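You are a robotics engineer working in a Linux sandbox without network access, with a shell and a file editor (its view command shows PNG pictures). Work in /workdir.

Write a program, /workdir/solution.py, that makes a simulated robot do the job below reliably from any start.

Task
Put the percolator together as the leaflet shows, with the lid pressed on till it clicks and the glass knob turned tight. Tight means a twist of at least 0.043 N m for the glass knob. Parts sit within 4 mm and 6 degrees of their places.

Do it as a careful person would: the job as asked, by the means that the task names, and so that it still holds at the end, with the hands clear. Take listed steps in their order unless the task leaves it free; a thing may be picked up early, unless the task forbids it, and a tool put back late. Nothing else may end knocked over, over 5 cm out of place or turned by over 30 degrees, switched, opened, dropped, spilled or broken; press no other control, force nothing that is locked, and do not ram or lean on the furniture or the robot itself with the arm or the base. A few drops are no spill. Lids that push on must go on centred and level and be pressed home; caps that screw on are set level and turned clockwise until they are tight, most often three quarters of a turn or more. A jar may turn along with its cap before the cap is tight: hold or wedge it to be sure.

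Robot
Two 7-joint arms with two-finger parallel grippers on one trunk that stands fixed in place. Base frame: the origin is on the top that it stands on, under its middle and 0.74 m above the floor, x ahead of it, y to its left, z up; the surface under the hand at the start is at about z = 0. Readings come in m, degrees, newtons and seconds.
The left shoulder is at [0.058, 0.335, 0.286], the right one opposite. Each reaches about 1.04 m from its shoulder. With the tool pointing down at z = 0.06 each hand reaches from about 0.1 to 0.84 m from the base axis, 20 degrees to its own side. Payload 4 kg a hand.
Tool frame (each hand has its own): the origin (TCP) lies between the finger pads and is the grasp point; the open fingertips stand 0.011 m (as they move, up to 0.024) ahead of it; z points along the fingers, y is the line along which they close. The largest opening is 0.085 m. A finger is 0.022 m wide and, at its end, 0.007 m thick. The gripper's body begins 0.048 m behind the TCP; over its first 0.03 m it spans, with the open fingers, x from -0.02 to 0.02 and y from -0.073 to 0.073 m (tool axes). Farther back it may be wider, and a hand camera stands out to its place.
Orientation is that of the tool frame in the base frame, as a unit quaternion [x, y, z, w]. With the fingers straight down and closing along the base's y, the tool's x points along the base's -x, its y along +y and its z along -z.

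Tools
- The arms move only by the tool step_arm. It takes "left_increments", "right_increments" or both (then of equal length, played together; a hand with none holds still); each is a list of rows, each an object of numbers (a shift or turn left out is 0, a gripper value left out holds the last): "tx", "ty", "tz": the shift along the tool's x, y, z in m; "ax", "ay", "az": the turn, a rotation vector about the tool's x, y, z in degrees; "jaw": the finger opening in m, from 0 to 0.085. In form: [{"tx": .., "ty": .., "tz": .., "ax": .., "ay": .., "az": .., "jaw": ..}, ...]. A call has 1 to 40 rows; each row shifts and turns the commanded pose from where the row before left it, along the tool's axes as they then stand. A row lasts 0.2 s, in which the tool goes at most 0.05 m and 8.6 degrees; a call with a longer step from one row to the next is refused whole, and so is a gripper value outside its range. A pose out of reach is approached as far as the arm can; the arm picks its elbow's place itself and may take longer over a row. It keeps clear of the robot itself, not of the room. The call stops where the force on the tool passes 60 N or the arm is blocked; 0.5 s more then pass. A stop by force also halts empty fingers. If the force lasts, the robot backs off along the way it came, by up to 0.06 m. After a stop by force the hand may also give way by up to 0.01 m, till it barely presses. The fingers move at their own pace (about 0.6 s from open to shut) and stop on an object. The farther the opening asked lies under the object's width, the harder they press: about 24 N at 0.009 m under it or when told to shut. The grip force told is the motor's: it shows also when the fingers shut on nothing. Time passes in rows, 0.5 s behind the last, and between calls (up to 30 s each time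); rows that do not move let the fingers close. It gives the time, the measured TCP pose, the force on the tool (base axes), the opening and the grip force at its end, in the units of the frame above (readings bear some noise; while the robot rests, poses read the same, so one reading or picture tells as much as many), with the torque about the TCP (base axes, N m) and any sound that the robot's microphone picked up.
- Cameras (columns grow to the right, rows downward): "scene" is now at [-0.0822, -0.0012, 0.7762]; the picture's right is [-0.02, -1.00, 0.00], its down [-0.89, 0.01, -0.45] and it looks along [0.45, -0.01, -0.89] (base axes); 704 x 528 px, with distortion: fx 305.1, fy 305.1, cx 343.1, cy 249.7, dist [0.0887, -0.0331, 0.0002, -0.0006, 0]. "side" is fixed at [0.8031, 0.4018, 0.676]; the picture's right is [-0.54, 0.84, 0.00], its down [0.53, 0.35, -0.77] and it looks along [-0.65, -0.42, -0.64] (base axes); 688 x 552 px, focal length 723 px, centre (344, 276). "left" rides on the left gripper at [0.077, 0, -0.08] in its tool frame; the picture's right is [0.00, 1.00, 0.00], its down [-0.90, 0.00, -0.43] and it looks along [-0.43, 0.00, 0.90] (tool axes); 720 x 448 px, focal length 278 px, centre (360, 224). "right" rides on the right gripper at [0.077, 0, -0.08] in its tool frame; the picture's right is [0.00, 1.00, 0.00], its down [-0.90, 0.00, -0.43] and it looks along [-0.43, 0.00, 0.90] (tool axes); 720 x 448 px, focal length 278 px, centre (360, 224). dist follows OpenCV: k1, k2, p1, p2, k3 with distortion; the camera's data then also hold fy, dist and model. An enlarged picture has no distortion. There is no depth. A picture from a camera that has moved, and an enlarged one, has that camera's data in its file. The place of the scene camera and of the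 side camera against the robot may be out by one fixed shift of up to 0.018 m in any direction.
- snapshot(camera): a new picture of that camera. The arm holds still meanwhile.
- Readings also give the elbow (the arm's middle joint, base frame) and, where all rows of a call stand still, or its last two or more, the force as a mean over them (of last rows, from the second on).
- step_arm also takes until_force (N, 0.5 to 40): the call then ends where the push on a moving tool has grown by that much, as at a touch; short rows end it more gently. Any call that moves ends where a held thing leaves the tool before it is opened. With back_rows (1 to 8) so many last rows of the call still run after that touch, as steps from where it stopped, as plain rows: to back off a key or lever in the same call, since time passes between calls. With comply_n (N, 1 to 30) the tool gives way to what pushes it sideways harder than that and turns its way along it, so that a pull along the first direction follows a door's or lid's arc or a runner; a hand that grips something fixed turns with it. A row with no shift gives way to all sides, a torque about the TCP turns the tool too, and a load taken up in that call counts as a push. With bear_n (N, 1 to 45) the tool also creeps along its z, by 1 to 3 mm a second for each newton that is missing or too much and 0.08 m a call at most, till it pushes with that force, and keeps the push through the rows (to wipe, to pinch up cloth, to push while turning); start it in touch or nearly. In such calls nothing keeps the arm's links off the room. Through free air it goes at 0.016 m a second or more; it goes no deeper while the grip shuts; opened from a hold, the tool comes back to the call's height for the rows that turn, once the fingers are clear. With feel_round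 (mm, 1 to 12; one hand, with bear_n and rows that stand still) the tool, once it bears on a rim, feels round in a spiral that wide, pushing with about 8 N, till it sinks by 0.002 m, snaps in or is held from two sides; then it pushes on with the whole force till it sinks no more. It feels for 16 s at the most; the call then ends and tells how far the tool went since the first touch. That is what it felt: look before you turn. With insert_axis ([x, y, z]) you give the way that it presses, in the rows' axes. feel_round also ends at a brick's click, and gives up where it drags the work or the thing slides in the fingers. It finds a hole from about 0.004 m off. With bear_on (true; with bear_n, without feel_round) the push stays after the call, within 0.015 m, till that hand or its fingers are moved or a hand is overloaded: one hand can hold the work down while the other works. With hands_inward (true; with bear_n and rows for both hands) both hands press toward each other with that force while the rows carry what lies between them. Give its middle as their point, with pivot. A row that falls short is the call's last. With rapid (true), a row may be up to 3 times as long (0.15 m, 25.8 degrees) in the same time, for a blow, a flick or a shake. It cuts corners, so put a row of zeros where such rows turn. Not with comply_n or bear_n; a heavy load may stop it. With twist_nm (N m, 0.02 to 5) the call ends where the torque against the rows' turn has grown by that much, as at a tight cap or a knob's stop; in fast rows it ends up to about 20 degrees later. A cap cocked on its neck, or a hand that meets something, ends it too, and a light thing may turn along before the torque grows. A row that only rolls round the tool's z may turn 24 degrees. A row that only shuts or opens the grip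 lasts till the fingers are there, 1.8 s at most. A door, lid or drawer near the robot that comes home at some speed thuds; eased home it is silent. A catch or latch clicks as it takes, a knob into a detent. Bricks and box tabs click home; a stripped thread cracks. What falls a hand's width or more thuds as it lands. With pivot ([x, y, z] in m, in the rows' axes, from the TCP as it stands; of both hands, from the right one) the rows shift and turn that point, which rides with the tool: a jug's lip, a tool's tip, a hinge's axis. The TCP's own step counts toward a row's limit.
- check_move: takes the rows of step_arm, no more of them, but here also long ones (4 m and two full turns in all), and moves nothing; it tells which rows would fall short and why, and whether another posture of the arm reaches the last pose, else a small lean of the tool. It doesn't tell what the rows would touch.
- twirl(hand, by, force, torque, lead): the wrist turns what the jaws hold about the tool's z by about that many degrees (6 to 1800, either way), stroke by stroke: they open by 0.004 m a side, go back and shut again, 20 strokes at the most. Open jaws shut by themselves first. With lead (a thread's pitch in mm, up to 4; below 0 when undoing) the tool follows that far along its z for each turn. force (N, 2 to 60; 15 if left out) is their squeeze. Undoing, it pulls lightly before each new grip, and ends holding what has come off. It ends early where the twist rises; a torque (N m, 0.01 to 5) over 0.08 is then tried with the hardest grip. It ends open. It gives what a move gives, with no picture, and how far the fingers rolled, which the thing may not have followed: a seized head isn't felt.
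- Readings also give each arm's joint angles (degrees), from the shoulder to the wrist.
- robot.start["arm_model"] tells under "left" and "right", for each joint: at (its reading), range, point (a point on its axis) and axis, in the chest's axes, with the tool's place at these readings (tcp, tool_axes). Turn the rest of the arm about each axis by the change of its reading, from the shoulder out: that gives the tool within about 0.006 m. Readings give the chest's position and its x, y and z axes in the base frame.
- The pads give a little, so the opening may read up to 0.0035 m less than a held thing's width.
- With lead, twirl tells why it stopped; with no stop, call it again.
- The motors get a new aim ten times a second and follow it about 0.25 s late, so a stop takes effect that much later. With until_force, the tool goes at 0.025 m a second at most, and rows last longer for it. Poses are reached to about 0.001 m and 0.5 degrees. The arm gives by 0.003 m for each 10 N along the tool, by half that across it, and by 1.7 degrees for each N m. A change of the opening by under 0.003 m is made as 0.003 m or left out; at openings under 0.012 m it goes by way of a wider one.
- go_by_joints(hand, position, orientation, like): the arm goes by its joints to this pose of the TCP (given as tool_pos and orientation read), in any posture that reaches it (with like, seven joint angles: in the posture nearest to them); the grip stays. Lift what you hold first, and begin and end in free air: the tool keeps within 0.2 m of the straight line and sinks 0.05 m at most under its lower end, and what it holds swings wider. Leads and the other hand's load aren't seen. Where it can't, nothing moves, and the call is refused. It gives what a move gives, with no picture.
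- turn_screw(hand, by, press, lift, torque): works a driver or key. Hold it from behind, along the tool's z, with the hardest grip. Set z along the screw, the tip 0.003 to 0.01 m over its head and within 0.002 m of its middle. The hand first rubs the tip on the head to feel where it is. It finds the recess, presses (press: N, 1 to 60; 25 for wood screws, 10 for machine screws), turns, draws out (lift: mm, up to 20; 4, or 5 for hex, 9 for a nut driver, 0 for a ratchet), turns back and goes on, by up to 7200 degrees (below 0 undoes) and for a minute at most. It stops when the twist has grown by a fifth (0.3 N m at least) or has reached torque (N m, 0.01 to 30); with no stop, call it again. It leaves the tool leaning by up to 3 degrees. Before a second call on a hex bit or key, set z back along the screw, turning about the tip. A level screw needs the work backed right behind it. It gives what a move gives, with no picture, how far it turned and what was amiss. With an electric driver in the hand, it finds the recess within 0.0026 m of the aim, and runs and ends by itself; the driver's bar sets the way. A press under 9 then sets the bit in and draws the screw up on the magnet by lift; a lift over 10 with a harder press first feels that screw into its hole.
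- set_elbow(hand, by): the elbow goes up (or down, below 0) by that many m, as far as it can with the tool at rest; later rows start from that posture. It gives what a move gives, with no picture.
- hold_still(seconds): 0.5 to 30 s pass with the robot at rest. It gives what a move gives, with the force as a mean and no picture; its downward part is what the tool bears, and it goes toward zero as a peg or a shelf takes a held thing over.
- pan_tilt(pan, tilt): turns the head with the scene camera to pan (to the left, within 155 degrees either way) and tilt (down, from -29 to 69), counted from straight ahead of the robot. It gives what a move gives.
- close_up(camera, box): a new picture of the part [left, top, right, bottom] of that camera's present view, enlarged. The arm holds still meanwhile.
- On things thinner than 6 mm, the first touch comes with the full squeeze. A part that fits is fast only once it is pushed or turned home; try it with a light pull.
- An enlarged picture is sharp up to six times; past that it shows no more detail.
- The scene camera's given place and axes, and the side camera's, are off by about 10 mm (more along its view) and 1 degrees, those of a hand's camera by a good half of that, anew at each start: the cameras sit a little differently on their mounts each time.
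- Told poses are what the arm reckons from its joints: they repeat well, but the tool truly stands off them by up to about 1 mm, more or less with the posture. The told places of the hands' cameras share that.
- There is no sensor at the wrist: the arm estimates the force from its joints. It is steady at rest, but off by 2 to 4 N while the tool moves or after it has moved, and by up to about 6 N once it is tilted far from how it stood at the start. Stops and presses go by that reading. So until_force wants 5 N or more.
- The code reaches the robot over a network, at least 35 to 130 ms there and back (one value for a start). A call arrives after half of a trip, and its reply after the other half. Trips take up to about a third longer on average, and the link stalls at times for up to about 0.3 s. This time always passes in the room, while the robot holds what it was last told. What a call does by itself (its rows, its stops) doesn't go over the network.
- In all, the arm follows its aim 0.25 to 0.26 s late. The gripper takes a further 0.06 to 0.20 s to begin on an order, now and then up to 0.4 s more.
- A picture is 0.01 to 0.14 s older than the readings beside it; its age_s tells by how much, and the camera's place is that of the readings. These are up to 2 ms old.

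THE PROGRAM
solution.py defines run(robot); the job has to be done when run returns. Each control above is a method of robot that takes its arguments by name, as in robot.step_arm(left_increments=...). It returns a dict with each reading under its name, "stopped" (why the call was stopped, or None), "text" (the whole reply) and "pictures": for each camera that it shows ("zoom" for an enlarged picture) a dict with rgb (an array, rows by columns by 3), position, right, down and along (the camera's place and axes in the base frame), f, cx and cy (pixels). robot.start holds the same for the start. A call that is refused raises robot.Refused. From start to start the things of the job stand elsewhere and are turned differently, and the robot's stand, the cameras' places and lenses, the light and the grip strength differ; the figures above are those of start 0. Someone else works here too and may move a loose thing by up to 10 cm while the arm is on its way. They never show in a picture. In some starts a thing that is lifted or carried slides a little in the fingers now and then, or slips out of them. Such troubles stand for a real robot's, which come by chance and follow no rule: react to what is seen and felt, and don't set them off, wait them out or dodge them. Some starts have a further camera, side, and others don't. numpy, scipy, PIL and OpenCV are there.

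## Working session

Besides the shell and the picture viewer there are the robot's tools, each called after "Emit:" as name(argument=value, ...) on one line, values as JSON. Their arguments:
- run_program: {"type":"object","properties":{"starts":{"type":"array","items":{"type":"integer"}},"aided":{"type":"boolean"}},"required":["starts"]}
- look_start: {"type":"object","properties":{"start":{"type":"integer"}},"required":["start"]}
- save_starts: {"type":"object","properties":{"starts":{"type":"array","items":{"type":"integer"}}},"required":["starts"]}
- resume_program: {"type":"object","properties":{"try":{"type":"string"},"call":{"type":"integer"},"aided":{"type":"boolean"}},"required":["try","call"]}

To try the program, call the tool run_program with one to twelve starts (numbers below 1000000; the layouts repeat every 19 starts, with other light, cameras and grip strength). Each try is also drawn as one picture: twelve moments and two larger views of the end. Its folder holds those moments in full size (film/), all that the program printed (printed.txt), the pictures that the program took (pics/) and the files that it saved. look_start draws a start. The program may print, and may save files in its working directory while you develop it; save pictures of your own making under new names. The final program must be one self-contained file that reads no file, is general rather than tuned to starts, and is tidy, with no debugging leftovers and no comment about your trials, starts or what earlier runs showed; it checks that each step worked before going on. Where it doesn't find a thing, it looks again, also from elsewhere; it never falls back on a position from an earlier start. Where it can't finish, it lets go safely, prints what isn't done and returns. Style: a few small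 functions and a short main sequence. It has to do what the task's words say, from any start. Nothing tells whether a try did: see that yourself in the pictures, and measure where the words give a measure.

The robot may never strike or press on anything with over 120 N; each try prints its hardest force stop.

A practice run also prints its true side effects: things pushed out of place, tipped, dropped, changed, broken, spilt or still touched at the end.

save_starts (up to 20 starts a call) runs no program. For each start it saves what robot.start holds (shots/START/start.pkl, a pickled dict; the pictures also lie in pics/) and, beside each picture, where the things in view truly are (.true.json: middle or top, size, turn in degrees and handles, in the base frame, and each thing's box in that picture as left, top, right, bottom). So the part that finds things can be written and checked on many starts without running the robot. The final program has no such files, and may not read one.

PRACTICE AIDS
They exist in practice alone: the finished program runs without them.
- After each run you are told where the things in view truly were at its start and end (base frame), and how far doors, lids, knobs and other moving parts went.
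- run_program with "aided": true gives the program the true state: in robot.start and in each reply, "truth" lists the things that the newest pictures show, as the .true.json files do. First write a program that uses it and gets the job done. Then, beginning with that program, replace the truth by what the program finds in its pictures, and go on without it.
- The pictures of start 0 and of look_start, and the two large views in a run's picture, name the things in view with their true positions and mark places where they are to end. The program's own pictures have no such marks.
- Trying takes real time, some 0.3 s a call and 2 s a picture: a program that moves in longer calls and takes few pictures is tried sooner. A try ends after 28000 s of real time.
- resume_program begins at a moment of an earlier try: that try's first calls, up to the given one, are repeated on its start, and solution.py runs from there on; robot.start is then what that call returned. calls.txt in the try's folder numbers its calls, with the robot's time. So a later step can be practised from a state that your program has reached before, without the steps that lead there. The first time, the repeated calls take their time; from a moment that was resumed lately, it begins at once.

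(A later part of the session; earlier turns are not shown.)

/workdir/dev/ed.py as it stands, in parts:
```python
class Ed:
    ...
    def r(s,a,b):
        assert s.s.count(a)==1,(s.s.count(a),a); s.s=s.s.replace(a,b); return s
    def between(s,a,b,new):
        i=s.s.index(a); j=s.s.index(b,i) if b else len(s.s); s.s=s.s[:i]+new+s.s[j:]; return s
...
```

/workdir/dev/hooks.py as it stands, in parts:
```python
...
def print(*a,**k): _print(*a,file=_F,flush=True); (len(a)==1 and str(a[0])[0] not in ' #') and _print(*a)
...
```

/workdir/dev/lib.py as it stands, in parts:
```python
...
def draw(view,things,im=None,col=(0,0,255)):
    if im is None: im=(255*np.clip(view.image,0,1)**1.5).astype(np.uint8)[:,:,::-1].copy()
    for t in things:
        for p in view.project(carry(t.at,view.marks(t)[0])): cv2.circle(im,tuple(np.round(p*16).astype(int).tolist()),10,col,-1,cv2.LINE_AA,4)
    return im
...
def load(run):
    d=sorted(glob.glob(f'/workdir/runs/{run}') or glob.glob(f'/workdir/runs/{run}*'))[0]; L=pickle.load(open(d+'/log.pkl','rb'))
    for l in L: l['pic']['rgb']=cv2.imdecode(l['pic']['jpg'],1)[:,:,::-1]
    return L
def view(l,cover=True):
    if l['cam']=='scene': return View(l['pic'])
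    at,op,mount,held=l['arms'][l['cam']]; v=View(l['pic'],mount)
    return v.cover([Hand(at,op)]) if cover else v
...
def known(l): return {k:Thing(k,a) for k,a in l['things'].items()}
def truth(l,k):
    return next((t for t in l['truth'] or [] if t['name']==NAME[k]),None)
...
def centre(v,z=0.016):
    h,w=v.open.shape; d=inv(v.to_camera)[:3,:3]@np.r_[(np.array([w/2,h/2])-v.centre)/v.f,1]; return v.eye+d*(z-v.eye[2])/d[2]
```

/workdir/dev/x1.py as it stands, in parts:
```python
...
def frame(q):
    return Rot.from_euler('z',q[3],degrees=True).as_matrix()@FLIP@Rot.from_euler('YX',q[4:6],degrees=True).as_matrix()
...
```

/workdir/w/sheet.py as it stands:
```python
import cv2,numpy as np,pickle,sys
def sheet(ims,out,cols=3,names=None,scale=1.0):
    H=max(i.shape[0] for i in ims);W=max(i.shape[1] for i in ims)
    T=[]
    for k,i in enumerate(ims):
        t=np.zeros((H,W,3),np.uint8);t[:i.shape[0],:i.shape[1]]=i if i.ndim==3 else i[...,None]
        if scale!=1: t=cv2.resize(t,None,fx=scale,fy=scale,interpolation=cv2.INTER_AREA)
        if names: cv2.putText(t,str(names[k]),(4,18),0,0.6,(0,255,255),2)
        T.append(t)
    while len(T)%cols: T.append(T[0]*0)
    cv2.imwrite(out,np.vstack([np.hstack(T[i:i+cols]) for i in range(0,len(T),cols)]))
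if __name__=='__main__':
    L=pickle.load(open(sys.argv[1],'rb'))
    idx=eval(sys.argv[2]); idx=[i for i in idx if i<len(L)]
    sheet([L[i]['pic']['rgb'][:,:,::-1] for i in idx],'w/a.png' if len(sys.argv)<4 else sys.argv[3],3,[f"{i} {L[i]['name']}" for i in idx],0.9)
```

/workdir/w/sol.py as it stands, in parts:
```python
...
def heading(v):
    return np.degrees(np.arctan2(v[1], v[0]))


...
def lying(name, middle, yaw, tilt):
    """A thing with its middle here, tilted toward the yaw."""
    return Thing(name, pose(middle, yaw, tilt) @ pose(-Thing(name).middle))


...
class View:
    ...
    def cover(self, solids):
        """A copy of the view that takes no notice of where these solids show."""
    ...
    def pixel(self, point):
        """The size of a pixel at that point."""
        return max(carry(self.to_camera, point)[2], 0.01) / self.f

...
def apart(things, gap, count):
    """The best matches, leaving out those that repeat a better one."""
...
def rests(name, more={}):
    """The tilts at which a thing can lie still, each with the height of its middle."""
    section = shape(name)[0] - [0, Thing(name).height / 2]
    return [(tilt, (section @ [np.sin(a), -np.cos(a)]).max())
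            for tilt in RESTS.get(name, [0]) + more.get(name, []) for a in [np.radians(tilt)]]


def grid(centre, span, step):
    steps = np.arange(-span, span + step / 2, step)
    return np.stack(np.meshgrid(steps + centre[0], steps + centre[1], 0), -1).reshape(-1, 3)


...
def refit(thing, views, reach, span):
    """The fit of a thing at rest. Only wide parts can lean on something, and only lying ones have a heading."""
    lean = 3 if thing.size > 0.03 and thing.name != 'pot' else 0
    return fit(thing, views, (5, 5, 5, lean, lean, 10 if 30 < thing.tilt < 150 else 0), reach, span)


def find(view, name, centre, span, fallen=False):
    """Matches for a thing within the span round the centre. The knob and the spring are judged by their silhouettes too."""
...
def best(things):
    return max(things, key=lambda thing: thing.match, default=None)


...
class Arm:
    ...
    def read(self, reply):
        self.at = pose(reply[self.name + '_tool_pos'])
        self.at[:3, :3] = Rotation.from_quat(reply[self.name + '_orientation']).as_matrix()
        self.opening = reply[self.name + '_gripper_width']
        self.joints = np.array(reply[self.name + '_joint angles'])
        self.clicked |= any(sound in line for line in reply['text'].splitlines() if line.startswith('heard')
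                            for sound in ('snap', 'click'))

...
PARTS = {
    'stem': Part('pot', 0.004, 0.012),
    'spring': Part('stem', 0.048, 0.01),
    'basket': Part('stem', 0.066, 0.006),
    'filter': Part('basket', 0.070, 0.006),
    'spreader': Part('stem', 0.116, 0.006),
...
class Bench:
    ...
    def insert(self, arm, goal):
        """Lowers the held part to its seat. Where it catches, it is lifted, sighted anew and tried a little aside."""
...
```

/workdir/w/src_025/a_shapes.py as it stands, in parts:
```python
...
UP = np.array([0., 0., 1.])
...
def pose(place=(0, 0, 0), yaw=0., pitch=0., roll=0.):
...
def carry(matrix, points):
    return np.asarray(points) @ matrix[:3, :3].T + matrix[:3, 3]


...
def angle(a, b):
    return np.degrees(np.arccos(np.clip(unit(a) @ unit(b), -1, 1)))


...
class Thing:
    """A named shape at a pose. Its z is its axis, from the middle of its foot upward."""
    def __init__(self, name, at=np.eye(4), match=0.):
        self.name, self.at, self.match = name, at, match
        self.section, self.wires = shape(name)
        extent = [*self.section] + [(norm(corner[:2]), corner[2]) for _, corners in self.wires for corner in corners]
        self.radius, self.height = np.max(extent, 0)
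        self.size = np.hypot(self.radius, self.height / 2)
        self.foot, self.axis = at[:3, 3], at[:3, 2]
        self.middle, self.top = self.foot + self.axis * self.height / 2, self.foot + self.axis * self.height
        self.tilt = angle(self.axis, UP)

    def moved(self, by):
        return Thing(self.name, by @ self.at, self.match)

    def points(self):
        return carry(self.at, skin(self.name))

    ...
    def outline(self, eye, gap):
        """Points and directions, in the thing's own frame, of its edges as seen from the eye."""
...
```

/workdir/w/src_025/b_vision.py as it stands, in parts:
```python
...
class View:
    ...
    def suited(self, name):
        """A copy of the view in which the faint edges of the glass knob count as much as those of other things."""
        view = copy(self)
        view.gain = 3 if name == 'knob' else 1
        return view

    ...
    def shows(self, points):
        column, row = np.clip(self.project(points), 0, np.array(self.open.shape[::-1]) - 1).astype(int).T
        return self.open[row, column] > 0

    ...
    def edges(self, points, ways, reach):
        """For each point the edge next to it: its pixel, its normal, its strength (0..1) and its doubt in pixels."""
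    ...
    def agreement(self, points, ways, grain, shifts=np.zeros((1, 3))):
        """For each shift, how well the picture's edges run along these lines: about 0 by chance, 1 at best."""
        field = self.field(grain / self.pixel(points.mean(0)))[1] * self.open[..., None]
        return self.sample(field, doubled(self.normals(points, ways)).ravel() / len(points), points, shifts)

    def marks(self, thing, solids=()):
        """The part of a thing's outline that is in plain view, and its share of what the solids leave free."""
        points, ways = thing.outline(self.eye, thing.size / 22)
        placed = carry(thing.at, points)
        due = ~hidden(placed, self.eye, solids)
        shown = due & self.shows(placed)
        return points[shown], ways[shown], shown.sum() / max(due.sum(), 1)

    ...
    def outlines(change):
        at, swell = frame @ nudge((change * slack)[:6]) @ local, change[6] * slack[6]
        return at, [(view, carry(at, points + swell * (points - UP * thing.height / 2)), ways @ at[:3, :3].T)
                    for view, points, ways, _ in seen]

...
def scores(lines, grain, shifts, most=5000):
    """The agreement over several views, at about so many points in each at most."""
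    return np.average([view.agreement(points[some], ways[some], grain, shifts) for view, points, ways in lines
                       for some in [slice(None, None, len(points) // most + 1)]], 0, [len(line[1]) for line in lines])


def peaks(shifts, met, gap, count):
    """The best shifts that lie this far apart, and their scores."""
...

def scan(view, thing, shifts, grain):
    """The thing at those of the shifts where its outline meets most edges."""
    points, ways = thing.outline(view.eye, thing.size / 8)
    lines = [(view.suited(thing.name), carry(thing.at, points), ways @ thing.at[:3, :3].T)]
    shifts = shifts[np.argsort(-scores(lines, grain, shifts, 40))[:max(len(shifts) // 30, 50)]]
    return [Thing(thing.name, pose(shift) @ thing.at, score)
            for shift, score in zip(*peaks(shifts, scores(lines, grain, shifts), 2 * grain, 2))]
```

```bash
cd /workdir && grep -v "^      \|CHECK" runs/025_start62/dev.txt | head -70 | cut -c1-220
```

```text
## prepare () call 0 t 0 pic 0
   [4] UNWIND left [-88.3, -2.0, -60.2, 96.1, -2.0, 85.0, 28.0] [-28.6, -2.1, -4.0, 97.1, -0.3, 85.2, 24.5]
 survey[7] 
 calibrate[13] left [0.9, 7.6, -0.1] [-0.05, 0.1, -0.5] res 0.18 pot m0.00 [351.4, 52.7, 0.0] t0.0 err[0.3, 0.3, -0.5] tt0
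 calibrate[19] right [4.8, -4.3, -7.8] [-0.46, -0.1, -0.12] res 3.05 pot m0.00 [350.2, 51.1, 0.0] t0.0 err[-0.9, -1.3, -0.5] tt0
 survey[27] 
 prepare[27] drift [4.7, 1.3, -3.3]
## put_in ('stem',) call 53 t 88 pic 28
 choose[27] left grasp [-17.0, -0.0, 1.0] goal [350.0, 51.0, 143.0] [-30.0, 0.0, -0.0] into pot band 0
 inspect[29] stem m0.79 [365.1, 277.9, 8.7] t0.2 err[-0.6, 0.9, 0.7] tt0
 choose[29] left grasp [-4.0, -0.0, -0.0] goal [350.0, 51.0, 143.0] [-30.0, 0.0, -0.0] into pot band 0
 grip[30] stem m0.77 [365.5, 277.7, 9.8] t0.2 err[-0.2, 0.7, 1.8] tt0 w 0.0089 off [-0.5, -0.2, 0.3]
 lower[30] off [0.1, 0.8, -0.8] foot 114.4 F [-0.2, -0.6, 1.0]
   [69] NOTE ['heard: thud']
TEST: dropped the stem
## put_in ('stem',) call 72 t 134 pic 31
 in_place[33] NO rel [0.5, -0.5, 1.2] ev [0.11, 0.13] stem m0.14 [352.2, 52.8, 5.2] t0.6 err[-229.1, -194.9, 60.2] tt99
 survey[40] 
 choose[40] NONE
the stem is not where it was seen
## put_in ('stem',) call 93 t 195 pic 45
 in_place[47] NO rel [1.5, 0.1, 1.1] ev [0.13, 0.13] stem m0.14 [352.5, 53.0, 5.1] t0.4 err[-228.1, -194.2, 60.1] tt99
   [101] UNWIND left [10.0, -3.9, 31.3, 98.0, 2.3, 85.2, 21.5] [-17.1, -2.6, 7.0, 97.4, 0.2, 85.2, 24.0]
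 survey[54] 
 choose[54] NONE
 inspect[56] stem m0.35 [601.9, 251.3, 29.0] t97.9 err[1.4, -63.2, 3.2] tt99
 choose[56] NONE
no hand can take the stem as it lies
## put_in ('stem',) call 113 t 258 pic 57
 in_place[59] NO rel [0.2, -0.3, 0.5] ev [0.16, 0.13] stem m0.16 [352.1, 53.2, 4.5] t0.6 err[-229.5, -194.2, 59.5] tt99
 survey[66] 
 choose[66] left grasp [-10.0, 29.0, 0.0] goal [400.0, 311.0, 27.0] [-90.0, 31.0, -0.0] aside band 1
 inspect[68] stem m0.41 [575.2, 207.8, 24.6] t95.6 err[-5.9, 31.4, 1.6] tt99
 choose[68] left grasp [90.0, -36.0, 0.0] goal [393.0, 288.0, 132.0] [60.0, 60.0, -0.0] righted band 0
the stem has moved
## put_in ('stem',) call 140 t 332 pic 70
 choose[69] left grasp [90.0, -36.0, 0.0] goal [393.0, 288.0, 132.0] [60.0, 60.0, -0.0] righted band 0
the stem is not where it was seen
## put_in ('stem',) call 148 t 350 pic 74
 in_place[76] NO rel [0.7, -0.0, 3.5] ev [0.18, 0.16] stem m0.17 [351.9, 53.9, 7.5] t0.9 err[-229.0, -194.2, 62.5] tt99
 survey[83] 
 choose[83] NONE
 inspect[87] stem m0.37 [602.3, 251.5, 28.7] t97.5 err[1.9, -63.1, 3.5] tt99
 choose[87] NONE
no hand can take the stem as it lies
## put_in ('stem',) call 169 t 414 pic 88
 in_place[90] NO rel [0.6, -0.3, 2.0] ev [0.19, 0.12] stem m0.17 [352.4, 53.2, 6.0] t0.7 err[-229.1, -194.5, 61.0] tt99
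   [177] UNWIND left [13.5, -4.0, 35.2, 97.9, 2.3, 85.5, 21.4] [-18.5, -2.8, 5.5, 97.5, 0.2, 85.0, 24.0]
 survey[97] 
 choose[97] NONE
the stem is not where it was seen
## put_in ('stem',) call 190 t 477 pic 101
 in_place[103] NO rel [0.6, -0.6, 1.2] ev [0.14, 0.12] stem m0.15 [352.4, 52.3, 5.2] t0.3 err[-229.0, -194.8, 60.2] tt99
 survey[114] 
 choose[114] NONE
the stem is not where it was seen
## put_in ('stem',) call 216 t 566 pic 119
 in_place[121] NO rel [0.7, -0.2, 1.4] ev [0.18, 0.14] stem m0.17 [352.6, 53.2, 5.4] t0.6 err[-228.8, -194.5, 60.4] tt99
 survey[156] 
 choose[156] left grasp [-8.0, 25.0, 0.0] goal [400.0, 311.0, 25.0] [-90.0, 31.0, 0.0] aside band 1
 inspect[158] stem m0.37 [565.4, 209.8, 34.1] t97.4 err[-15.5, 33.2, 9.0] tt99
 choose[158] left grasp [90.0, -37.0, 0.0] goal [391.0, 285.0, 132.0] [60.0, 60.0, -0.0] righted band 0
the stem has moved
## put_in ('stem',) call 284 t 779 pic 160
 choose[159] left grasp [90.0, -37.0, 0.0] goal [391.0, 285.0, 132.0] [60.0, 60.0, -0.0] righted band 0
the stem is not where it was seen
## put_in ('stem',) call 292 t 800 pic 164
 in_place[166] NO rel [0.5, -0.2, 1.0] ev [0.17, 0.13] stem m0.17 [352.1, 53.4, 5.0] t0.6 err[-229.3, -194.2, 60.0] tt99
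 survey[177] 
 choose[177] NONE
```

```bash
cd /workdir/dev && export OMP_NUM_THREADS=1 OPENBLAS_NUM_THREADS=1 && cat > t_ly2.py <<'E'
from lib import *
ims=[]
for run,i in (('025_start62',55),('025_start62',67),('025_start66',41),('025_start66',42)):
    L=load(run); l=L[i]; t=truth(l,'stem') or truth(L[i+1],'stem'); c=np.array(t['centre'])
    v=view(l).cover([x for k,x in known(l).items() if k!='stem'])
    th=lying('stem',c,-10,99); F=find(v,'stem',c,0.12,True)
    f=refit(th,[v],0.003,0.01); print(run,i,c,f.match,f.middle-c,[ (round(x.match,2),round(heading(x.axis))) for x in F], v.pixel(c), v.eye)
    im=draw(v,[f],col=(0,0,255)); im=draw(v,[best(F)],im,(255,0,0)); im[v.open==0]//=2; ims.append(im)
cv2.imwrite('/workdir/w/a.png',np.vstack([np.hstack(ims[:2]),np.hstack(ims[2:])]))
E
python3 t_ly2.py
```

```text
025_start62 55 [0.581 0.247 0.016] 0.6086417436599731 [-0.00048076  0.0008274  -0.00225189] [(np.float64(0.29), 86), (np.float64(0.35), 88), (np.float64(0.28), 95), (np.float64(0.25), 95)] 0.0007184345044806274 [0.65125397 0.23205075 0.30185192]
025_start62 67 [0.581 0.247 0.016] 0.6335754990577698 [-0.00049446  0.00062109 -0.00239827] [(np.float64(0.29), 87), (np.float64(0.31), 88), (np.float64(0.28), 97), (np.float64(0.23), 95)] 0.0007274830453504378 [0.63575027 0.23430861 0.30324724]
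025_start66 41 [0.558 0.236 0.016] 0.4754553437232971 [-0.00045261  0.00133377 -0.00059674] [(np.float64(0.39), 87), (np.float64(0.37), 87), (np.float64(0.28), 96), (np.float64(0.28), -106)] 0.0007565315834482823 [0.6470314  0.22265608 0.3089605 ]
025_start66 42 [0.558 0.236 0.016] 0.41714993119239807 [-0.00131193  0.0030391  -0.00211431] [(np.float64(0.32), 88), (np.float64(0.32), 88), (np.float64(0.23), 97), (np.float64(0.22), 78)] 0.0005525303442577184 [0.64703003 0.22255426 0.30896313]
```

View /workdir/w/a.png

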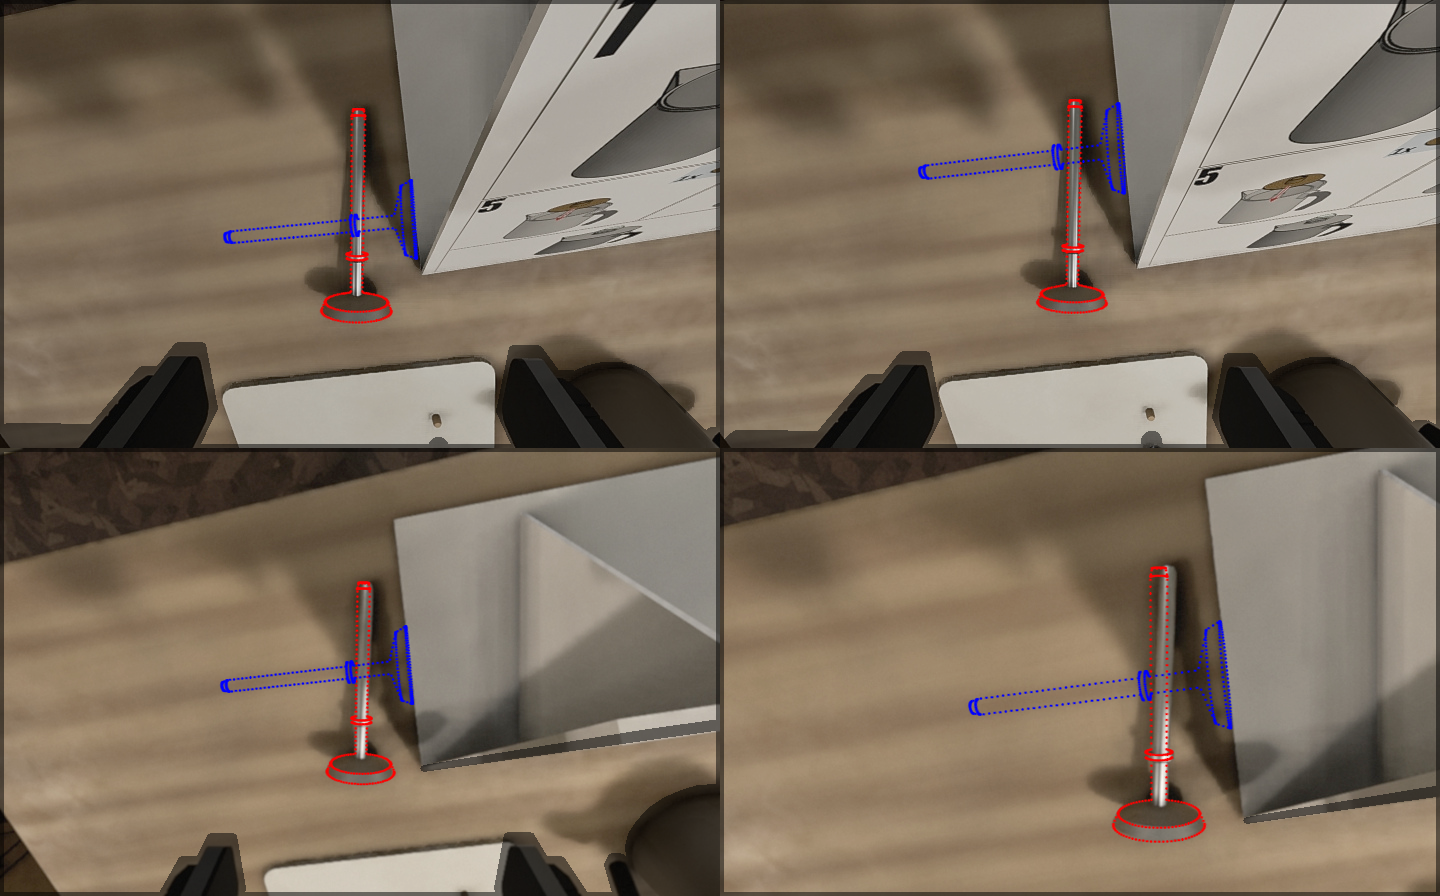

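```bash
cd /workdir && export OMP_NUM_THREADS=1 OPENBLAS_NUM_THREADS=1 && cat > /tmp/e1.py <<'E'
import sys; sys.path.insert(0,'/workdir/dev')
from ed import Ed
Ed('src/b_vision.py').between('def scan(view','@@END@@','') if 0 else None
s=open('/workdir/src/b_vision.py').read()
i=s.index('def scan(view')
s=s[:i]+'''def scoring(view, thing, points, ways):
    """The score of an outline, by grain and shifts. Of a lying thing both the rings and the flanks have to show."""
    flank = (abs(ways[:, 2]) > 0.5) & thing.lies
    kinds = [[(view.suited(thing.name), carry(thing.at, points[some]), ways[some] @ thing.at[:3, :3].T)]
             for some in (flank, ~flank) if some.any()]
    return lambda *how: np.prod([scores(lines, *how).clip(0) for lines in kinds], 0) ** (1 / max(len(kinds), 1))


def scan(view, thing, shifts, grain):
    """The thing at those of the shifts where its outline meets most edges."""
    score = scoring(view, thing, *thing.outline(view.eye, thing.size / 8))
    shifts = shifts[np.argsort(-score(grain, shifts, 40))[:max(len(shifts) // 30, 50)]]
    return [Thing(thing.name, pose(shift) @ thing.at, match) for shift, match in zip(*peaks(shifts, score(grain, shifts), 2 * grain, 2))]
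'''
open('/workdir/src/b_vision.py','w').write(s)
Ed('src/a_shapes.py').r("        self.tilt = angle(self.axis, UP)\n","        self.tilt = angle(self.axis, UP)\n        self.lies = 30 < self.tilt < 150\n").w()
E
python3 /tmp/e1.py && cat > dev/t_ly3.py <<'E'
from lib import *
import t_lying_cases as T
from multiprocessing import Pool
C=T.C
def one(k):
    run,i,name,v,cen,span,c=C[k]; t0=time.time()
    F=apart(find(v,name,cen,span,True),0.02,3)
    def parts(t):
        p,w,sh=v.marks(t); f=abs(w[:,2])>.5
        return '('+','.join(f"{v.agreement(carry(t.at,p[s]),w[s]@t.at[:3,:3].T,0.0003)[0]:.2f}" if s.any() else '-' for s in (~f,f))+f' s{sh:.1f})'
    return f'{run[4:]} {i} {span} '+' | '.join(f"{'OK ' if norm(t.middle-c)<0.012 else ''}m{t.match:.2f}{parts(t)} t{t.tilt:.0f} h{heading(t.axis):.0f} {t.middle[:2].round(2)}" for t in F[:2])+f' {time.time()-t0:.0f}s'
with Pool(2) as p:
    for o in p.imap(one,[k for k in range(len(C)) if C[k][2] in sys.argv[1]]): print(o,flush=True)
E
sed -n '1,/^C=cases()/p' dev/t_lying.py > dev/t_lying_cases.py; cd dev; time python3 t_ly3.py stem,basket
```

```text
start62 34 0.2 m0.20(0.22,0.16 s1.0) t99 h68 [0.43 0.43] | m0.19(0.17,0.27 s1.0) t99 h88 [0.22 0.45] 5s
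start62 35 0.2 m0.29(0.34,0.16 s1.0) t97 h90 [ 0.25 -0.03] | m0.27(0.25,0.07 s1.0) t97 h89 [ 0.27 -0.03] 5s
start62 36 0.2 m0.19(0.19,0.18 s1.0) t101 h-96 [ 0.26 -0.45] | m0.17(0.19,0.14 s1.0) t100 h-89 [ 0.28 -0.45] 5s
start62 37 0.2 OK m0.58(0.54,0.76 s1.0) t99 h-10 [0.58 0.24] | OK m0.27(0.28,0.27 s1.0) t99 h-0 [0.58 0.25] 5s
start62 38 0.2 m0.11(0.10,0.16 s0.8) t98 h49 [0.49 0.17] | m0.10(0.15,0.04 s0.9) t99 h29 [0.49 0.19] 2s
start62 39 0.2 m0.27(0.21,0.57 s1.0) t99 h-21 [ 0.82 -0.33] | m0.25(0.29,0.22 s1.0) t100 h-29 [ 0.82 -0.33] 4s
start62 55 0.12 m0.31(0.39,0.10 s1.0) t97 h88 [0.62 0.28] | m0.22(0.25,0.14 s1.0) t99 h-105 [0.54 0.19] 8s
start62 56 0.015 OK m0.60(0.57,0.91 s1.0) t98 h-10 [0.58 0.25] | m0.21(0.16,0.36 s1.0) t100 h-20 [0.59 0.25] 1s
start62 67 0.12 m0.31(0.38,0.13 s1.0) t98 h88 [0.62 0.28] | m0.24(0.24,0.25 s1.0) t100 h88 [0.62 0.31] 7s
start62 68 0.015 OK m0.60(0.57,0.91 s1.0) t97 h-10 [0.58 0.25] | OK m0.22(0.17,0.42 s1.0) t100 h-19 [0.59 0.25] 1s
start62 70 0.12 m0.30(0.20,0.66 s0.8) t101 h-21 [0.59 0.26] | m0.19(0.17,0.25 s0.8) t100 h-38 [0.58 0.27] 5s
start62 71 0.015 OK m0.45(0.34,0.75 s0.7) t98 h-10 [0.58 0.25] | m0.28(0.14,0.68 s0.8) t100 h-20 [0.59 0.26] 1s
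start66 34 0.2 m0.22(0.23,0.19 s1.0) t98 h69 [0.37 0.41] | m0.19(0.22,0.13 s1.0) t99 h69 [0.19 0.42] 4s
start66 35 0.2 m0.25(0.26,0.21 s1.0) t98 h87 [ 0.15 -0.04] | m0.22(0.37,0.08 s1.0) t103 h-95 [0.15 0.06] 4s
start66 36 0.2 m0.24(0.20,0.33 s1.0) t99 h-19 [ 0.31 -0.15] | m0.19(0.13,0.33 s1.0) t99 h-97 [ 0.14 -0.27] 4s
start66 37 0.2 OK m0.59(0.59,0.66 s0.8) t98 h-12 [0.56 0.23] | m0.25(0.25,0.34 s1.0) t99 h29 [0.72 0.3 ] 4s
start66 38 0.2 m0.16(0.52,0.15 s0.2) t2 h-165 [0.48 0.18] | m0.15(0.10,0.39 s0.4) t1 h-26 [0.48 0.2 ] 0s
start66 39 0.2 m0.27(0.31,0.23 s1.0) t100 h-30 [ 0.79 -0.35] | m0.26(0.21,0.45 s1.0) t98 h-20 [ 0.79 -0.35] 4s
start66 41 0.12 m0.25(0.28,0.18 s1.0) t100 h88 [0.52 0.31] | m0.21(0.11,0.44 s1.0) t98 h175 [0.6 0.2] 8s
start66 42 0.015 OK m0.35(0.27,0.56 s1.0) t99 h-11 [0.56 0.24] | m0.21(0.21,0.24 s1.0) t100 h-1 [0.56 0.25] 1s
start66 43 0.12 OK m0.43(0.36,0.61 s1.0) t97 h-16 [0.56 0.23] | m0.30(0.20,0.56 s1.0) t98 h-175 [0.6  0.23] 6s
start66 44 0.015 OK m0.40(0.34,0.59 s1.0) t98 h-10 [0.56 0.24] | OK m0.36(0.30,0.51 s1.0) t99 h-19 [0.56 0.23] 1s
start66 161 0.12 m0.25(0.26,0.22 s1.0) t99 h87 [0.52 0.31] | m0.24(0.25,0.20 s1.0) t98 h-177 [0.61 0.22] 8s
start66 162 0.015 OK m0.35(0.28,0.55 s1.0) t99 h-11 [0.56 0.24] | m0.21(0.23,0.21 s1.0) t99 h-0 [0.56 0.25] 1s
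start61 67 0.2 m0.30(0.42,0.25 s1.0) t87 h96 [0.31 0.16] | m0.26(0.33,0.41 s1.0) t85 h97 [0.22 0.16] 4s
start61 68 0.2 m0.38(0.39,0.34 s0.8) t88 h-105 [ 0.36 -0.12] | m0.35(0.43,0.25 s1.0) t87 h97 [0.31 0.16] 4s
start61 69 0.2 m0.48(0.52,0.21 s1.0) t2 h-73 [ 0.23 -0.21] | m0.45(0.47,0.33 s1.0) t2 h-161 [ 0.23 -0.22] 4s
start61 70 0.2 m0.51(0.54,0.26 s1.0) t88 h-69 [0.77 0.49] | m0.48(0.48,0.52 s1.0) t88 h-77 [0.78 0.25] 5s
start61 71 0.2 m0.49(0.73,0.12 s0.7) t83 h-65 [0.49 0.13] | m0.47(0.47,0.28 s0.8) t91 h111 [0.49 0.14] 1s
start61 72 0.2 m0.61(0.63,0.38 s1.0) t88 h-118 [ 0.79 -0.41] | m0.56(0.58,0.41 s1.0) t89 h66 [ 0.78 -0.46] 4s
start61 74 0.12 OK m0.72(0.76,0.56 s0.9) t90 h38 [ 0.46 -0.06] | OK m0.54(0.69,0.73 s0.9) t90 h-138 [ 0.46 -0.06] 5s
start61 86 0.015 OK m0.70(0.73,0.56 s0.9) t90 h38 [ 0.46 -0.06] | OK m0.49(0.63,0.66 s0.9) t90 h-137 [ 0.46 -0.06] 1s
start61 98 0.12 OK m0.71(0.73,0.58 s0.9) t90 h38 [ 0.46 -0.06] | OK m0.50(0.64,0.68 s0.9) t89 h-137 [ 0.46 -0.06] 5s
start61 110 0.015 OK m0.73(0.76,0.52 s0.9) t90 h38 [ 0.46 -0.06] | OK m0.53(0.65,0.82 s0.9) t89 h-138 [ 0.46 -0.06] 1s
start61 111 0.12 OK m0.76(0.80,0.56 s0.9) t90 h38 [ 0.46 -0.06] | OK m0.46(0.60,0.51 s0.9) t90 h-138 [ 0.46 -0.06] 5s
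start61 122 0.015 OK m0.67(0.70,0.50 s0.9) t89 h39 [ 0.46 -0.06] | OK m0.51(0.63,0.73 s0.9) t89 h-139 [ 0.46 -0.06] 1s
start65 67 0.2 m0.30(0.29,0.37 s1.0) t87 h88 [0.22 0.15] | m0.28(0.21,0.74 s1.0) t87 h-9 [0.26 0.31] 4s
start65 68 0.2 OK m0.57(0.74,0.89 s0.5) t91 h71 [0.36 0.05] | m0.43(0.46,0.29 s1.0) t3 h-58 [ 0.24 -0.17] 4s
start65 69 0.2 m0.43(0.48,0.19 s1.0) t2 h-15 [ 0.24 -0.17] | m0.41(0.50,0.69 s1.0) t178 h89 [ 0.24 -0.18] 5s
start65 70 0.2 m0.54(0.59,0.10 s1.0) t88 h-67 [0.78 0.49] | m0.33(0.43,0.35 s1.0) t88 h108 [0.77 0.5 ] 4s
start65 71 0.2 m0.18(0.05,0.92 s0.3) t87 h-94 [ 0.53 -0.17] | m0.16(0.38,0.08 s0.3) t87 h9 [0.54 0.18] 2s
start65 72 0.2 m0.67(0.70,0.34 s1.0) t89 h-118 [ 0.74 -0.38] | m0.57(0.59,0.50 s1.0) t89 h65 [ 0.75 -0.44] 4s
start59 64 0.2 OK m0.49(0.68,0.43 s0.7) t178 h171 [0.47 0.2 ] | m0.38(0.40,0.18 s0.9) t88 h116 [0.44 0.21] 5s
start59 65 0.2 m0.52(0.56,0.27 s1.0) t2 h-75 [ 0.34 -0.05] | m0.46(0.49,0.23 s0.9) t90 h-98 [0.23 0.02] 4s
start59 66 0.2 m0.33(0.33,0.27 s1.0) t88 h-17 [ 0.36 -0.22] | m0.30(0.27,0.51 s1.0) t87 h-10 [ 0.19 -0.2 ] 4s
start59 67 0.2 m0.76(0.80,0.33 s0.9) t89 h114 [0.76 0.32] | m0.50(0.52,0.30 s1.0) t88 h115 [0.76 0.34] 3s
start59 68 0.2 m0.10(0.22,0.89 s0.2) t86 h-98 [ 0.53 -0.15] | m0.09(0.25,0.19 s0.3) t88 h-6 [ 0.52 -0.13] 1s
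start59 69 0.2 m0.61(0.64,0.41 s1.0) t88 h-114 [ 0.76 -0.33] | m0.35(0.40,0.32 s1.0) t89 h-107 [ 0.81 -0.26] 3s
real	1m31.316s
user	2m53.631s
sys	0m0.986s
```

```bash
cd /workdir/dev && export OMP_NUM_THREADS=1 OPENBLAS_NUM_THREADS=1 && cat > t_ly4.py <<'E'
from lib import *
for run,i in (('025_start62',55),('025_start66',41),('025_start62',70)):
    L=load(run); l=L[i]; t=truth(l,'stem') or truth(L[i+1],'stem'); c=np.array(t['centre'])
    v=view(l).cover([x for k,x in known(l).items() if k!='stem'])
    for grain in (0.003,0.002,0.0015):
        t0=time.time(); R=[]
        for yaw in range(-180,180,4):
            th=lying('stem',c+[0,0,0.001],yaw,99); R+=scan(v,th,grid((0,0),0.06,1.5*grain),grain)
        R=apart(R,0.02,6)
        print(run,i,grain,' '.join(f"{'OK' if norm(t.middle-c)<0.012 and abs(heading(t.axis)+10)<10 else ''}{t.match:.2f}/{heading(t.axis):.0f}" for t in R),f'{time.time()-t0:.1f}s')
print(rests('stem'))
E
python3 t_ly4.py
```

```text
025_start62 55 0.003 0.43/-104 0.43/92 0.41/88 0.38/-116 0.37/104 0.37/-104 0.8s
025_start62 55 0.002 OK0.45/-12 0.41/92 0.38/-104 0.36/88 0.36/108 0.35/88 0.9s
025_start62 55 0.0015 OK0.50/-8 0.38/92 0.34/-104 0.32/88 0.32/88 0.31/-4 1.0s
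025_start66 41 0.003 0.41/-4 0.40/92 0.39/172 0.37/164 0.36/-176 0.36/-180 0.8s
025_start66 41 0.002 OK0.42/-12 0.37/-4 0.36/92 0.35/172 0.35/100 0.32/-180 0.9s
025_start66 41 0.0015 OK0.48/-12 0.36/-180 0.36/-4 0.34/168 0.33/88 0.32/-180 0.9s
025_start62 70 0.003 0.35/-8 0.34/-8 0.33/-28 0.33/-32 0.31/-20 0.31/-40 0.8s
025_start62 70 0.002 OK0.33/-8 0.32/-12 0.32/-40 0.31/-8 0.30/-180 0.30/-28 0.9s
025_start62 70 0.0015 OK0.36/-12 0.30/-12 0.29/-16 0.29/-40 0.28/-28 0.28/-4 0.9s
[(0, np.float64(0.071)), (99, np.float64(0.01565950701227185))]
```

```bash
cd /workdir && export OMP_NUM_THREADS=1 OPENBLAS_NUM_THREADS=1 && cp w/src_025/b_vision.py src/b_vision.py && cat dev/ed.py && cat > /tmp/e2.py <<'E'
import sys; sys.path.insert(0,'/workdir/dev')
from ed import Ed
(Ed('src/b_vision.py')
 .r("scores(lines, 0.0003, np.zeros((1, 3)))[0] * min(1, 2 * max(share for *_, share in seen)))","scores(thing, lines, 0.0003, np.zeros((1, 3)))[0] * min(1, 2 * most_shown))")
 .r("    local = inv(frame) @ thing.at\n","    local, most_shown = inv(frame) @ thing.at, max(share for *_, share in seen)\n")
 .r("met = scores(outlines(np.zeros(7))[1], max(span / 15, 0.0003), shifts @ frame[:3, :3].T, 150) - 8 * norm(shifts, axis=1)\n        starts = np.vstack([starts, peaks(shifts, met, 0.0015, 2)[0]])",
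    "met = scores(thing, outlines(np.zeros(7))[1], max(span / 15, 0.0003), shifts @ frame[:3, :3].T, 150)\n        starts = np.vstack([starts, peaks(shifts, met - 8 * norm(shifts, axis=1), 0.0015, 2)[0]])")
 .between("def scores(lines","def peaks(",'''def scores(thing, lines, grain, shifts, most=5000):
    """The agreement over several views, at about so many points in each at most.

    The rings of a large thing on its side would fit any straight edge, so its flanks have to show as well.
    """
    means = []
    for flanks in (False, True):
        kind = [(view, points[some], ways[some]) for view, points, ways in lines
                for some in [((abs(ways @ thing.axis) > 0.5) & thing.lies & thing.large) == flanks] if some.any()]
        if kind:
            means.append(np.average([view.agreement(points[::n], ways[::n], grain, shifts) for view, points, ways in kind
                                     for n in [len(points) // most + 1]], 0, [len(line[1]) for line in kind]))
    return means[0] if len(means) == 1 else np.sqrt(np.clip(means, 0, 1).prod(0))


''')
 .r("-scores(lines, grain, shifts, 40)","-scores(thing, lines, grain, shifts, 40)")
 .r("scores(lines, grain, shifts), 2 * grain","scores(thing, lines, grain, shifts), 2 * grain").w())
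Ed('src/a_shapes.py').r("self.lies = 30 < self.tilt < 150","self.lies, self.large = 30 < self.tilt < 150, self.size > 0.03").w()
(Ed('src/c_search.py')
 .between("    model = Thing(name)\n    grain","def from_above",'''    cells, found = int(span / (0.1 * view.eye[2])) + 1, []
    for tilt, height in tilts:
        model = lying(name, UP * (0.004 + height), 0, tilt)
        grain = max(model.radius / 20 if model.lies else model.size / 25, view.pixel(np.r_[centre[:2], 0]))
        yaws = np.linspace(0, 360, int(2 * model.size / grain) if 1 < tilt < 179 else 1, endpoint=False)
        cell = grid((0, 0), span / cells, 1.5 * grain)
        found += apart([thing for place in grid(centre, span - span / cells, 2 * span / cells)
                        if view.shows(grid(place, span / cells, span / cells / 2) + UP * height).any()
                        for yaw in yaws for thing in scan(view, model.moved(pose(place, yaw)), cell, grain)], 6 * grain, 4)
    return found


''')
 .r("lean = 3 if thing.size > 0.03 and","lean = 3 if thing.large and")
 .r("10 if 30 < thing.tilt < 150 else 0","10 * thing.lies").w())
E
python3 /tmp/e2.py && cd dev && time python3 t_ly3.py stem,basket
```

```text
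class Ed:
    def __init__(s,f): s.p='/workdir/'+f; s.s=open(s.p).read()
    def r(s,a,b):
        assert s.s.count(a)==1,(s.s.count(a),a); s.s=s.s.replace(a,b); return s
    def between(s,a,b,new):
        i=s.s.index(a); j=s.s.index(b,i) if b else len(s.s); s.s=s.s[:i]+new+s.s[j:]; return s
    def w(s): open(s.p,'w').write(s.s)
start62 34 0.2 m0.23(0.25,0.22 s1.0) t1 h34 [0.31 0.13] | m0.22(0.27,0.02 s1.0) t1 h-127 [0.31 0.17] 16s
start62 35 0.2 m0.24(0.26,0.25 s1.0) t98 h86 [ 0.24 -0.02] | m0.22(0.23,0.21 s1.0) t0 h47 [0.31 0.13] 15s
start62 36 0.2 m0.27(0.29,0.27 s1.0) t99 h74 [ 0.29 -0.37] | m0.24(0.25,0.24 s1.0) t102 h70 [ 0.28 -0.37] 16s
start62 37 0.2 OK m0.59(0.60,0.75 s0.9) t98 h-12 [0.58 0.24] | m0.17(0.11,0.32 s0.8) t1 h-106 [0.57 0.22] 15s
start62 38 0.2 m0.23(0.40,0.12 s0.3) t100 h-83 [0.52 0.18] | m0.17(0.09,0.38 s0.8) t0 h54 [0.53 0.2 ] 5s
start62 39 0.2 m0.27(0.23,0.49 s1.0) t99 h-22 [ 0.82 -0.32] | m0.25(0.23,0.40 s1.0) t99 h-19 [ 0.8  -0.32] 14s
start62 55 0.12 OK m0.61(0.49,0.93 s1.0) t98 h-10 [0.58 0.25] | m0.23(0.28,0.23 s1.0) t98 h90 [0.62 0.3 ] 20s
start62 56 0.015 OK m0.66(0.57,0.91 s1.0) t98 h-10 [0.58 0.25] | m0.15(0.10,0.36 s1.0) t1 h164 [0.58 0.24] 2s
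start62 67 0.12 OK m0.61(0.52,0.91 s1.0) t98 h-10 [0.58 0.25] | m0.28(0.51,0.19 s1.0) t95 h90 [0.57 0.28] 19s
start62 68 0.015 OK m0.64(0.57,0.91 s1.0) t97 h-10 [0.58 0.25] | m0.19(0.06,0.70 s1.0) t1 h31 [0.59 0.25] 2s
start62 70 0.12 m0.32(0.23,0.68 s0.7) t101 h-65 [0.56 0.18] | m0.25(0.19,0.41 s0.9) t98 h-10 [0.55 0.26] 16s
start62 71 0.015 OK m0.57(0.48,0.79 s0.6) t101 h-12 [0.58 0.24] | OK m0.27(0.18,0.50 s0.7) t99 h-5 [0.58 0.24] 2s
start66 34 0.2 m0.22(0.29,-0.03 s1.0) t0 h178 [0.21 0.29] | m0.21(0.25,0.23 s1.0) t100 h70 [0.19 0.41] 16s
start66 35 0.2 m0.22(0.26,0.22 s1.0) t98 h87 [ 0.15 -0.04] | m0.21(0.21,0.22 s1.0) t1 h-9 [ 0.24 -0.13] 16s
start66 36 0.2 m0.27(0.20,0.47 s1.0) t99 h-90 [ 0.14 -0.27] | m0.23(0.23,0.31 s1.0) t100 h-25 [ 0.28 -0.15] 16s
start66 37 0.2 OK m0.56(0.59,0.69 s0.8) t101 h-13 [0.56 0.24] | OK m0.38(0.43,0.45 s0.9) t99 h-7 [0.55 0.24] 15s
start66 38 0.2 m0.16(0.52,0.15 s0.2) t2 h-165 [0.48 0.18] | m0.15(0.10,0.39 s0.4) t1 h-26 [0.48 0.2 ] 0s
start66 39 0.2 m0.37(0.33,0.65 s0.8) t100 h-22 [ 0.88 -0.36] | m0.16(0.08,0.41 s1.0) t1 h59 [ 0.74 -0.43] 13s
start66 41 0.12 OK m0.51(0.33,0.95 s1.0) t99 h-13 [0.56 0.24] | m0.36(0.16,0.56 s1.0) t98 h180 [0.61 0.2 ] 20s
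start66 42 0.015 OK m0.55(0.39,0.95 s1.0) t99 h-13 [0.56 0.24] | OK m0.29(0.22,0.46 s1.0) t102 h-7 [0.56 0.24] 2s
start66 43 0.12 OK m0.57(0.47,0.80 s1.0) t99 h-13 [0.56 0.24] | m0.31(0.21,0.60 s1.0) t98 h179 [0.6  0.23] 19s
start66 44 0.015 OK m0.49(0.32,0.81 s1.0) t98 h-13 [0.56 0.24] | m0.08(0.11,0.02 s0.7) t2 h62 [0.55 0.21] 2s
start66 161 0.12 OK m0.49(0.30,0.96 s1.0) t99 h-14 [0.56 0.24] | m0.39(0.31,0.57 s1.0) t98 h180 [0.61 0.2 ] 20s
start66 162 0.015 OK m0.55(0.39,0.95 s1.0) t99 h-13 [0.56 0.24] | OK m0.29(0.21,0.49 s1.0) t97 h-7 [0.56 0.24] 2s
start61 67 0.2 m0.28(0.31,0.44 s1.0) t86 h93 [0.22 0.16] | m0.22(0.21,0.38 s1.0) t88 h6 [0.2  0.32] 6s
start61 68 0.2 m0.29(0.32,0.45 s1.0) t86 h-88 [ 0.21 -0.18] | m0.28(0.26,0.52 s1.0) t89 h7 [0.32 0.1 ] 6s
start61 69 0.2 m0.47(0.52,0.21 s1.0) t2 h-73 [ 0.23 -0.21] | m0.45(0.47,0.33 s1.0) t2 h-161 [ 0.23 -0.22] 6s
start61 70 0.2 m0.57(0.73,0.47 s1.0) t89 h111 [0.78 0.26] | m0.48(0.47,0.52 s1.0) t87 h-78 [0.78 0.25] 6s
start61 71 0.2 m0.31(0.23,0.84 s0.3) t91 h99 [0.5  0.12] | m0.27(0.73,0.17 s0.7) t84 h-65 [0.49 0.13] 2s
start61 72 0.2 m0.45(0.50,0.46 s1.0) t90 h69 [ 0.77 -0.39] | m0.38(0.42,0.61 s1.0) t89 h-112 [ 0.78 -0.46] 4s
start61 74 0.12 OK m0.60(0.75,0.83 s0.9) t90 h-141 [ 0.46 -0.06] | OK m0.58(0.69,0.54 s0.9) t88 h39 [ 0.46 -0.06] 7s
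start61 86 0.015 OK m0.61(0.73,0.52 s0.9) t90 h38 [ 0.46 -0.06] | OK m0.56(0.64,0.86 s0.9) t89 h-141 [ 0.46 -0.06] 1s
start61 98 0.12 OK m0.54(0.59,0.83 s0.9) t89 h-141 [ 0.46 -0.06] | m0.30(0.36,0.30 s1.0) t88 h127 [ 0.45 -0.04] 7s
start61 110 0.015 OK m0.61(0.76,0.52 s0.9) t90 h38 [ 0.46 -0.06] | OK m0.60(0.74,0.80 s0.9) t90 h-141 [ 0.46 -0.06] 1s
start61 111 0.12 OK m0.62(0.80,0.56 s0.9) t90 h38 [ 0.46 -0.06] | OK m0.52(0.79,0.54 s0.9) t90 h-142 [ 0.46 -0.06] 7s
start61 122 0.015 OK m0.58(0.73,0.77 s0.9) t90 h-141 [ 0.46 -0.06] | OK m0.57(0.72,0.51 s0.9) t90 h39 [ 0.46 -0.06] 1s
start65 67 0.2 m0.28(0.32,0.08 s1.0) t0 h32 [0.26 0.3 ] | m0.28(0.18,0.73 s1.0) t89 h-8 [0.26 0.31] 6s
start65 68 0.2 OK m0.65(0.75,0.91 s0.4) t90 h-108 [0.36 0.05] | OK m0.62(0.75,0.88 s0.5) t91 h71 [0.36 0.05] 6s
start65 69 0.2 m0.43(0.48,0.19 s1.0) t2 h-15 [ 0.24 -0.17] | m0.40(0.50,0.69 s1.0) t178 h89 [ 0.24 -0.18] 6s
start65 70 0.2 m0.46(0.70,0.39 s0.8) t87 h109 [0.78 0.29] | m0.29(0.41,0.35 s1.0) t88 h110 [0.77 0.5 ] 5s
start65 71 0.2 m0.28(0.36,0.39 s0.4) t90 h111 [0.53 0.2 ] | m0.15(0.18,0.27 s0.5) t179 h143 [0.52 0.18] 2s
start65 72 0.2 m0.52(0.62,0.57 s1.0) t90 h63 [ 0.75 -0.44] | m0.50(0.60,0.43 s1.0) t89 h70 [ 0.75 -0.39] 6s
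start59 64 0.2 OK m0.49(0.59,0.22 s0.6) t2 h6 [0.47 0.2 ] | OK m0.47(0.68,0.43 s0.7) t178 h171 [0.47 0.2 ] 6s
start59 65 0.2 m0.52(0.56,0.27 s1.0) t2 h-75 [ 0.34 -0.05] | OK m0.52(0.72,0.47 s0.7) t176 h157 [0.47 0.2 ] 6s
start59 66 0.2 m0.26(0.24,0.48 s1.0) t88 h-14 [ 0.19 -0.2 ] | m0.25(0.21,0.52 s1.0) t89 h39 [ 0.35 -0.23] 6s
start59 67 0.2 m0.55(0.76,0.51 s0.9) t89 h114 [0.76 0.32] | m0.39(0.65,0.41 s0.8) t89 h-65 [0.76 0.32] 5s
start59 68 0.2 m0.16(0.27,0.15 s0.3) t2 h8 [ 0.51 -0.13] | m0.16(0.23,0.25 s0.4) t179 h170 [ 0.51 -0.13] 2s
start59 69 0.2 m0.54(0.58,0.60 s1.0) t90 h69 [ 0.76 -0.38] | m0.42(0.57,0.47 s1.0) t90 h-108 [ 0.76 -0.33] 6s
real	3m24.426s
user	6m35.090s
sys	0m1.432s
```

```bash
cd /workdir && export OMP_NUM_THREADS=1 OPENBLAS_NUM_THREADS=1 && cat > /tmp/e3.py <<'E'
import sys; sys.path.insert(0,'/workdir/dev')
from ed import Ed
(Ed('src/b_vision.py')
 .r("The rings of a large thing on its side would fit any straight edge, so its flanks have to show as well.","The rings of a lying stem would fit any straight edge, so its flanks have to show as well.")
 .r("    means = []\n","    means, split = [], thing.name == 'stem' and thing.lies\n")
 .r("& thing.lies & thing.large)","& split)").w())
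Ed('src/a_shapes.py').r("self.lies, self.large = 30 < self.tilt < 150, self.size > 0.03","self.lies = 30 < self.tilt < 150").w()
Ed('src/c_search.py').r("lean = 3 if thing.large and","lean = 3 if thing.size > 0.03 and").w()
E
python3 /tmp/e3.py && cd dev && cat > t_flip.py <<'E'
from lib import *
from multiprocessing import Pool
def one(run):
    L=load(run); out=[]; seen_=set()
    for i,l in enumerate(L[:-1]):
        if l['name']=='inspect' and L[i+1]['name']=='inspect' and (i+2==len(L) or L[i+2]['name']!='inspect'):
            l=L[i+1]; name=[k for k in PARTS if k not in l['done']][0]
            t=truth(l,name)
            if name in('knob','spring') or not t or name in l['things']: continue
            v=view(l).cover(known(l).values()); c=np.array(t['centre'])
            F=find(v,name,c,0.015,True); up=best(f for f in F if f.tilt<20); ot=best(f for f in F if f.tilt>=20)
            out.append(f"{name[:4]}{'!'+str(t['tilt']) if t['tilt']>20 else ''} {up.match:.2f}/{ot.match:.2f}@{ot.tilt:.0f}"+(' <<<' if (up.match<ot.match+0.05)!=(t['tilt']>20) else ''))
    return run+' '+' | '.join(out)
runs=[r.split('/')[-1] for r in sorted(glob.glob('/workdir/runs/02[345]_start*')) if glob.glob(r+'/log.pkl')]
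with Pool(2) as p:
    for o in p.imap(one,runs): print(o[:400],flush=True)
E
time python3 t_flip.py
```

```text
023_start10 stem 0.77/0.20@100 | bask 0.82/0.62@180 | filt 0.86/0.73@179 | spre 0.77/0.67@179 | lid 0.70/0.44@153
023_start13 stem 0.77/0.29@99 | bask 0.80/0.57@179 | filt 0.87/0.67@179 | spre 0.73/0.57@178 | lid 0.63/0.46@151
023_start14 stem 0.75/0.23@101 | bask 0.82/0.64@179 | filt 0.86/0.75@180 | filt 0.88/0.72@179 | spre 0.79/0.61@177 | lid 0.68/0.41@153
023_start15 stem 0.76/0.20@100 | bask 0.81/0.57@179 | filt 0.88/0.69@154 | spre 0.82/0.67@177 | lid 0.67/0.42@154
023_start16 stem 0.78/0.23@100 | bask 0.86/0.66@180 | filt 0.84/0.71@176 | spre 0.75/0.54@177 | lid 0.70/0.43@155
023_start17 stem 0.65/0.16@100 | bask 0.78/0.64@88 | filt 0.87/0.73@179 | spre 0.78/0.63@178 | lid 0.62/0.44@153
023_start18 stem 0.73/0.23@98 | bask 0.77/0.59@179 | filt 0.86/0.74@180 | spre 0.81/0.67@177 | lid 0.72/0.41@154
023_start5 stem 0.78/0.22@99 | bask 0.81/0.58@180 | filt 0.87/0.75@179 | spre 0.68/0.55@179 | lid 0.73/0.41@154multiprocessing.pool.RemoteTraceback: 
"""
Traceback (most recent call last):
  File "/workdir/dev/t_flip.py", line 12, in one
    out.append(f"{name[:4]}{'!'+str(t['tilt']) if t['tilt']>20 else ''} {up.match:.2f}/{ot.match:.2f}@{ot.tilt:.0f}"+(' <<<' if (up.match<ot.match+0.05)!=(t['tilt']>20) else ''))
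                                                                         ^^^^^^^^
AttributeError: 'NoneType' object has no attribute 'match'
"""

The above exception was the direct cause of the following exception:

Traceback (most recent call last):
  File "/workdir/dev/t_flip.py", line 16, in <module>
    for o in p.imap(one,runs): print(o[:400],flush=True)
             ~~~~~~^^^^^^^^^^
AttributeError: 'NoneType' object has no attribute 'match'

real	0m25.132s
user	0m48.072s
sys	0m1.031s
```

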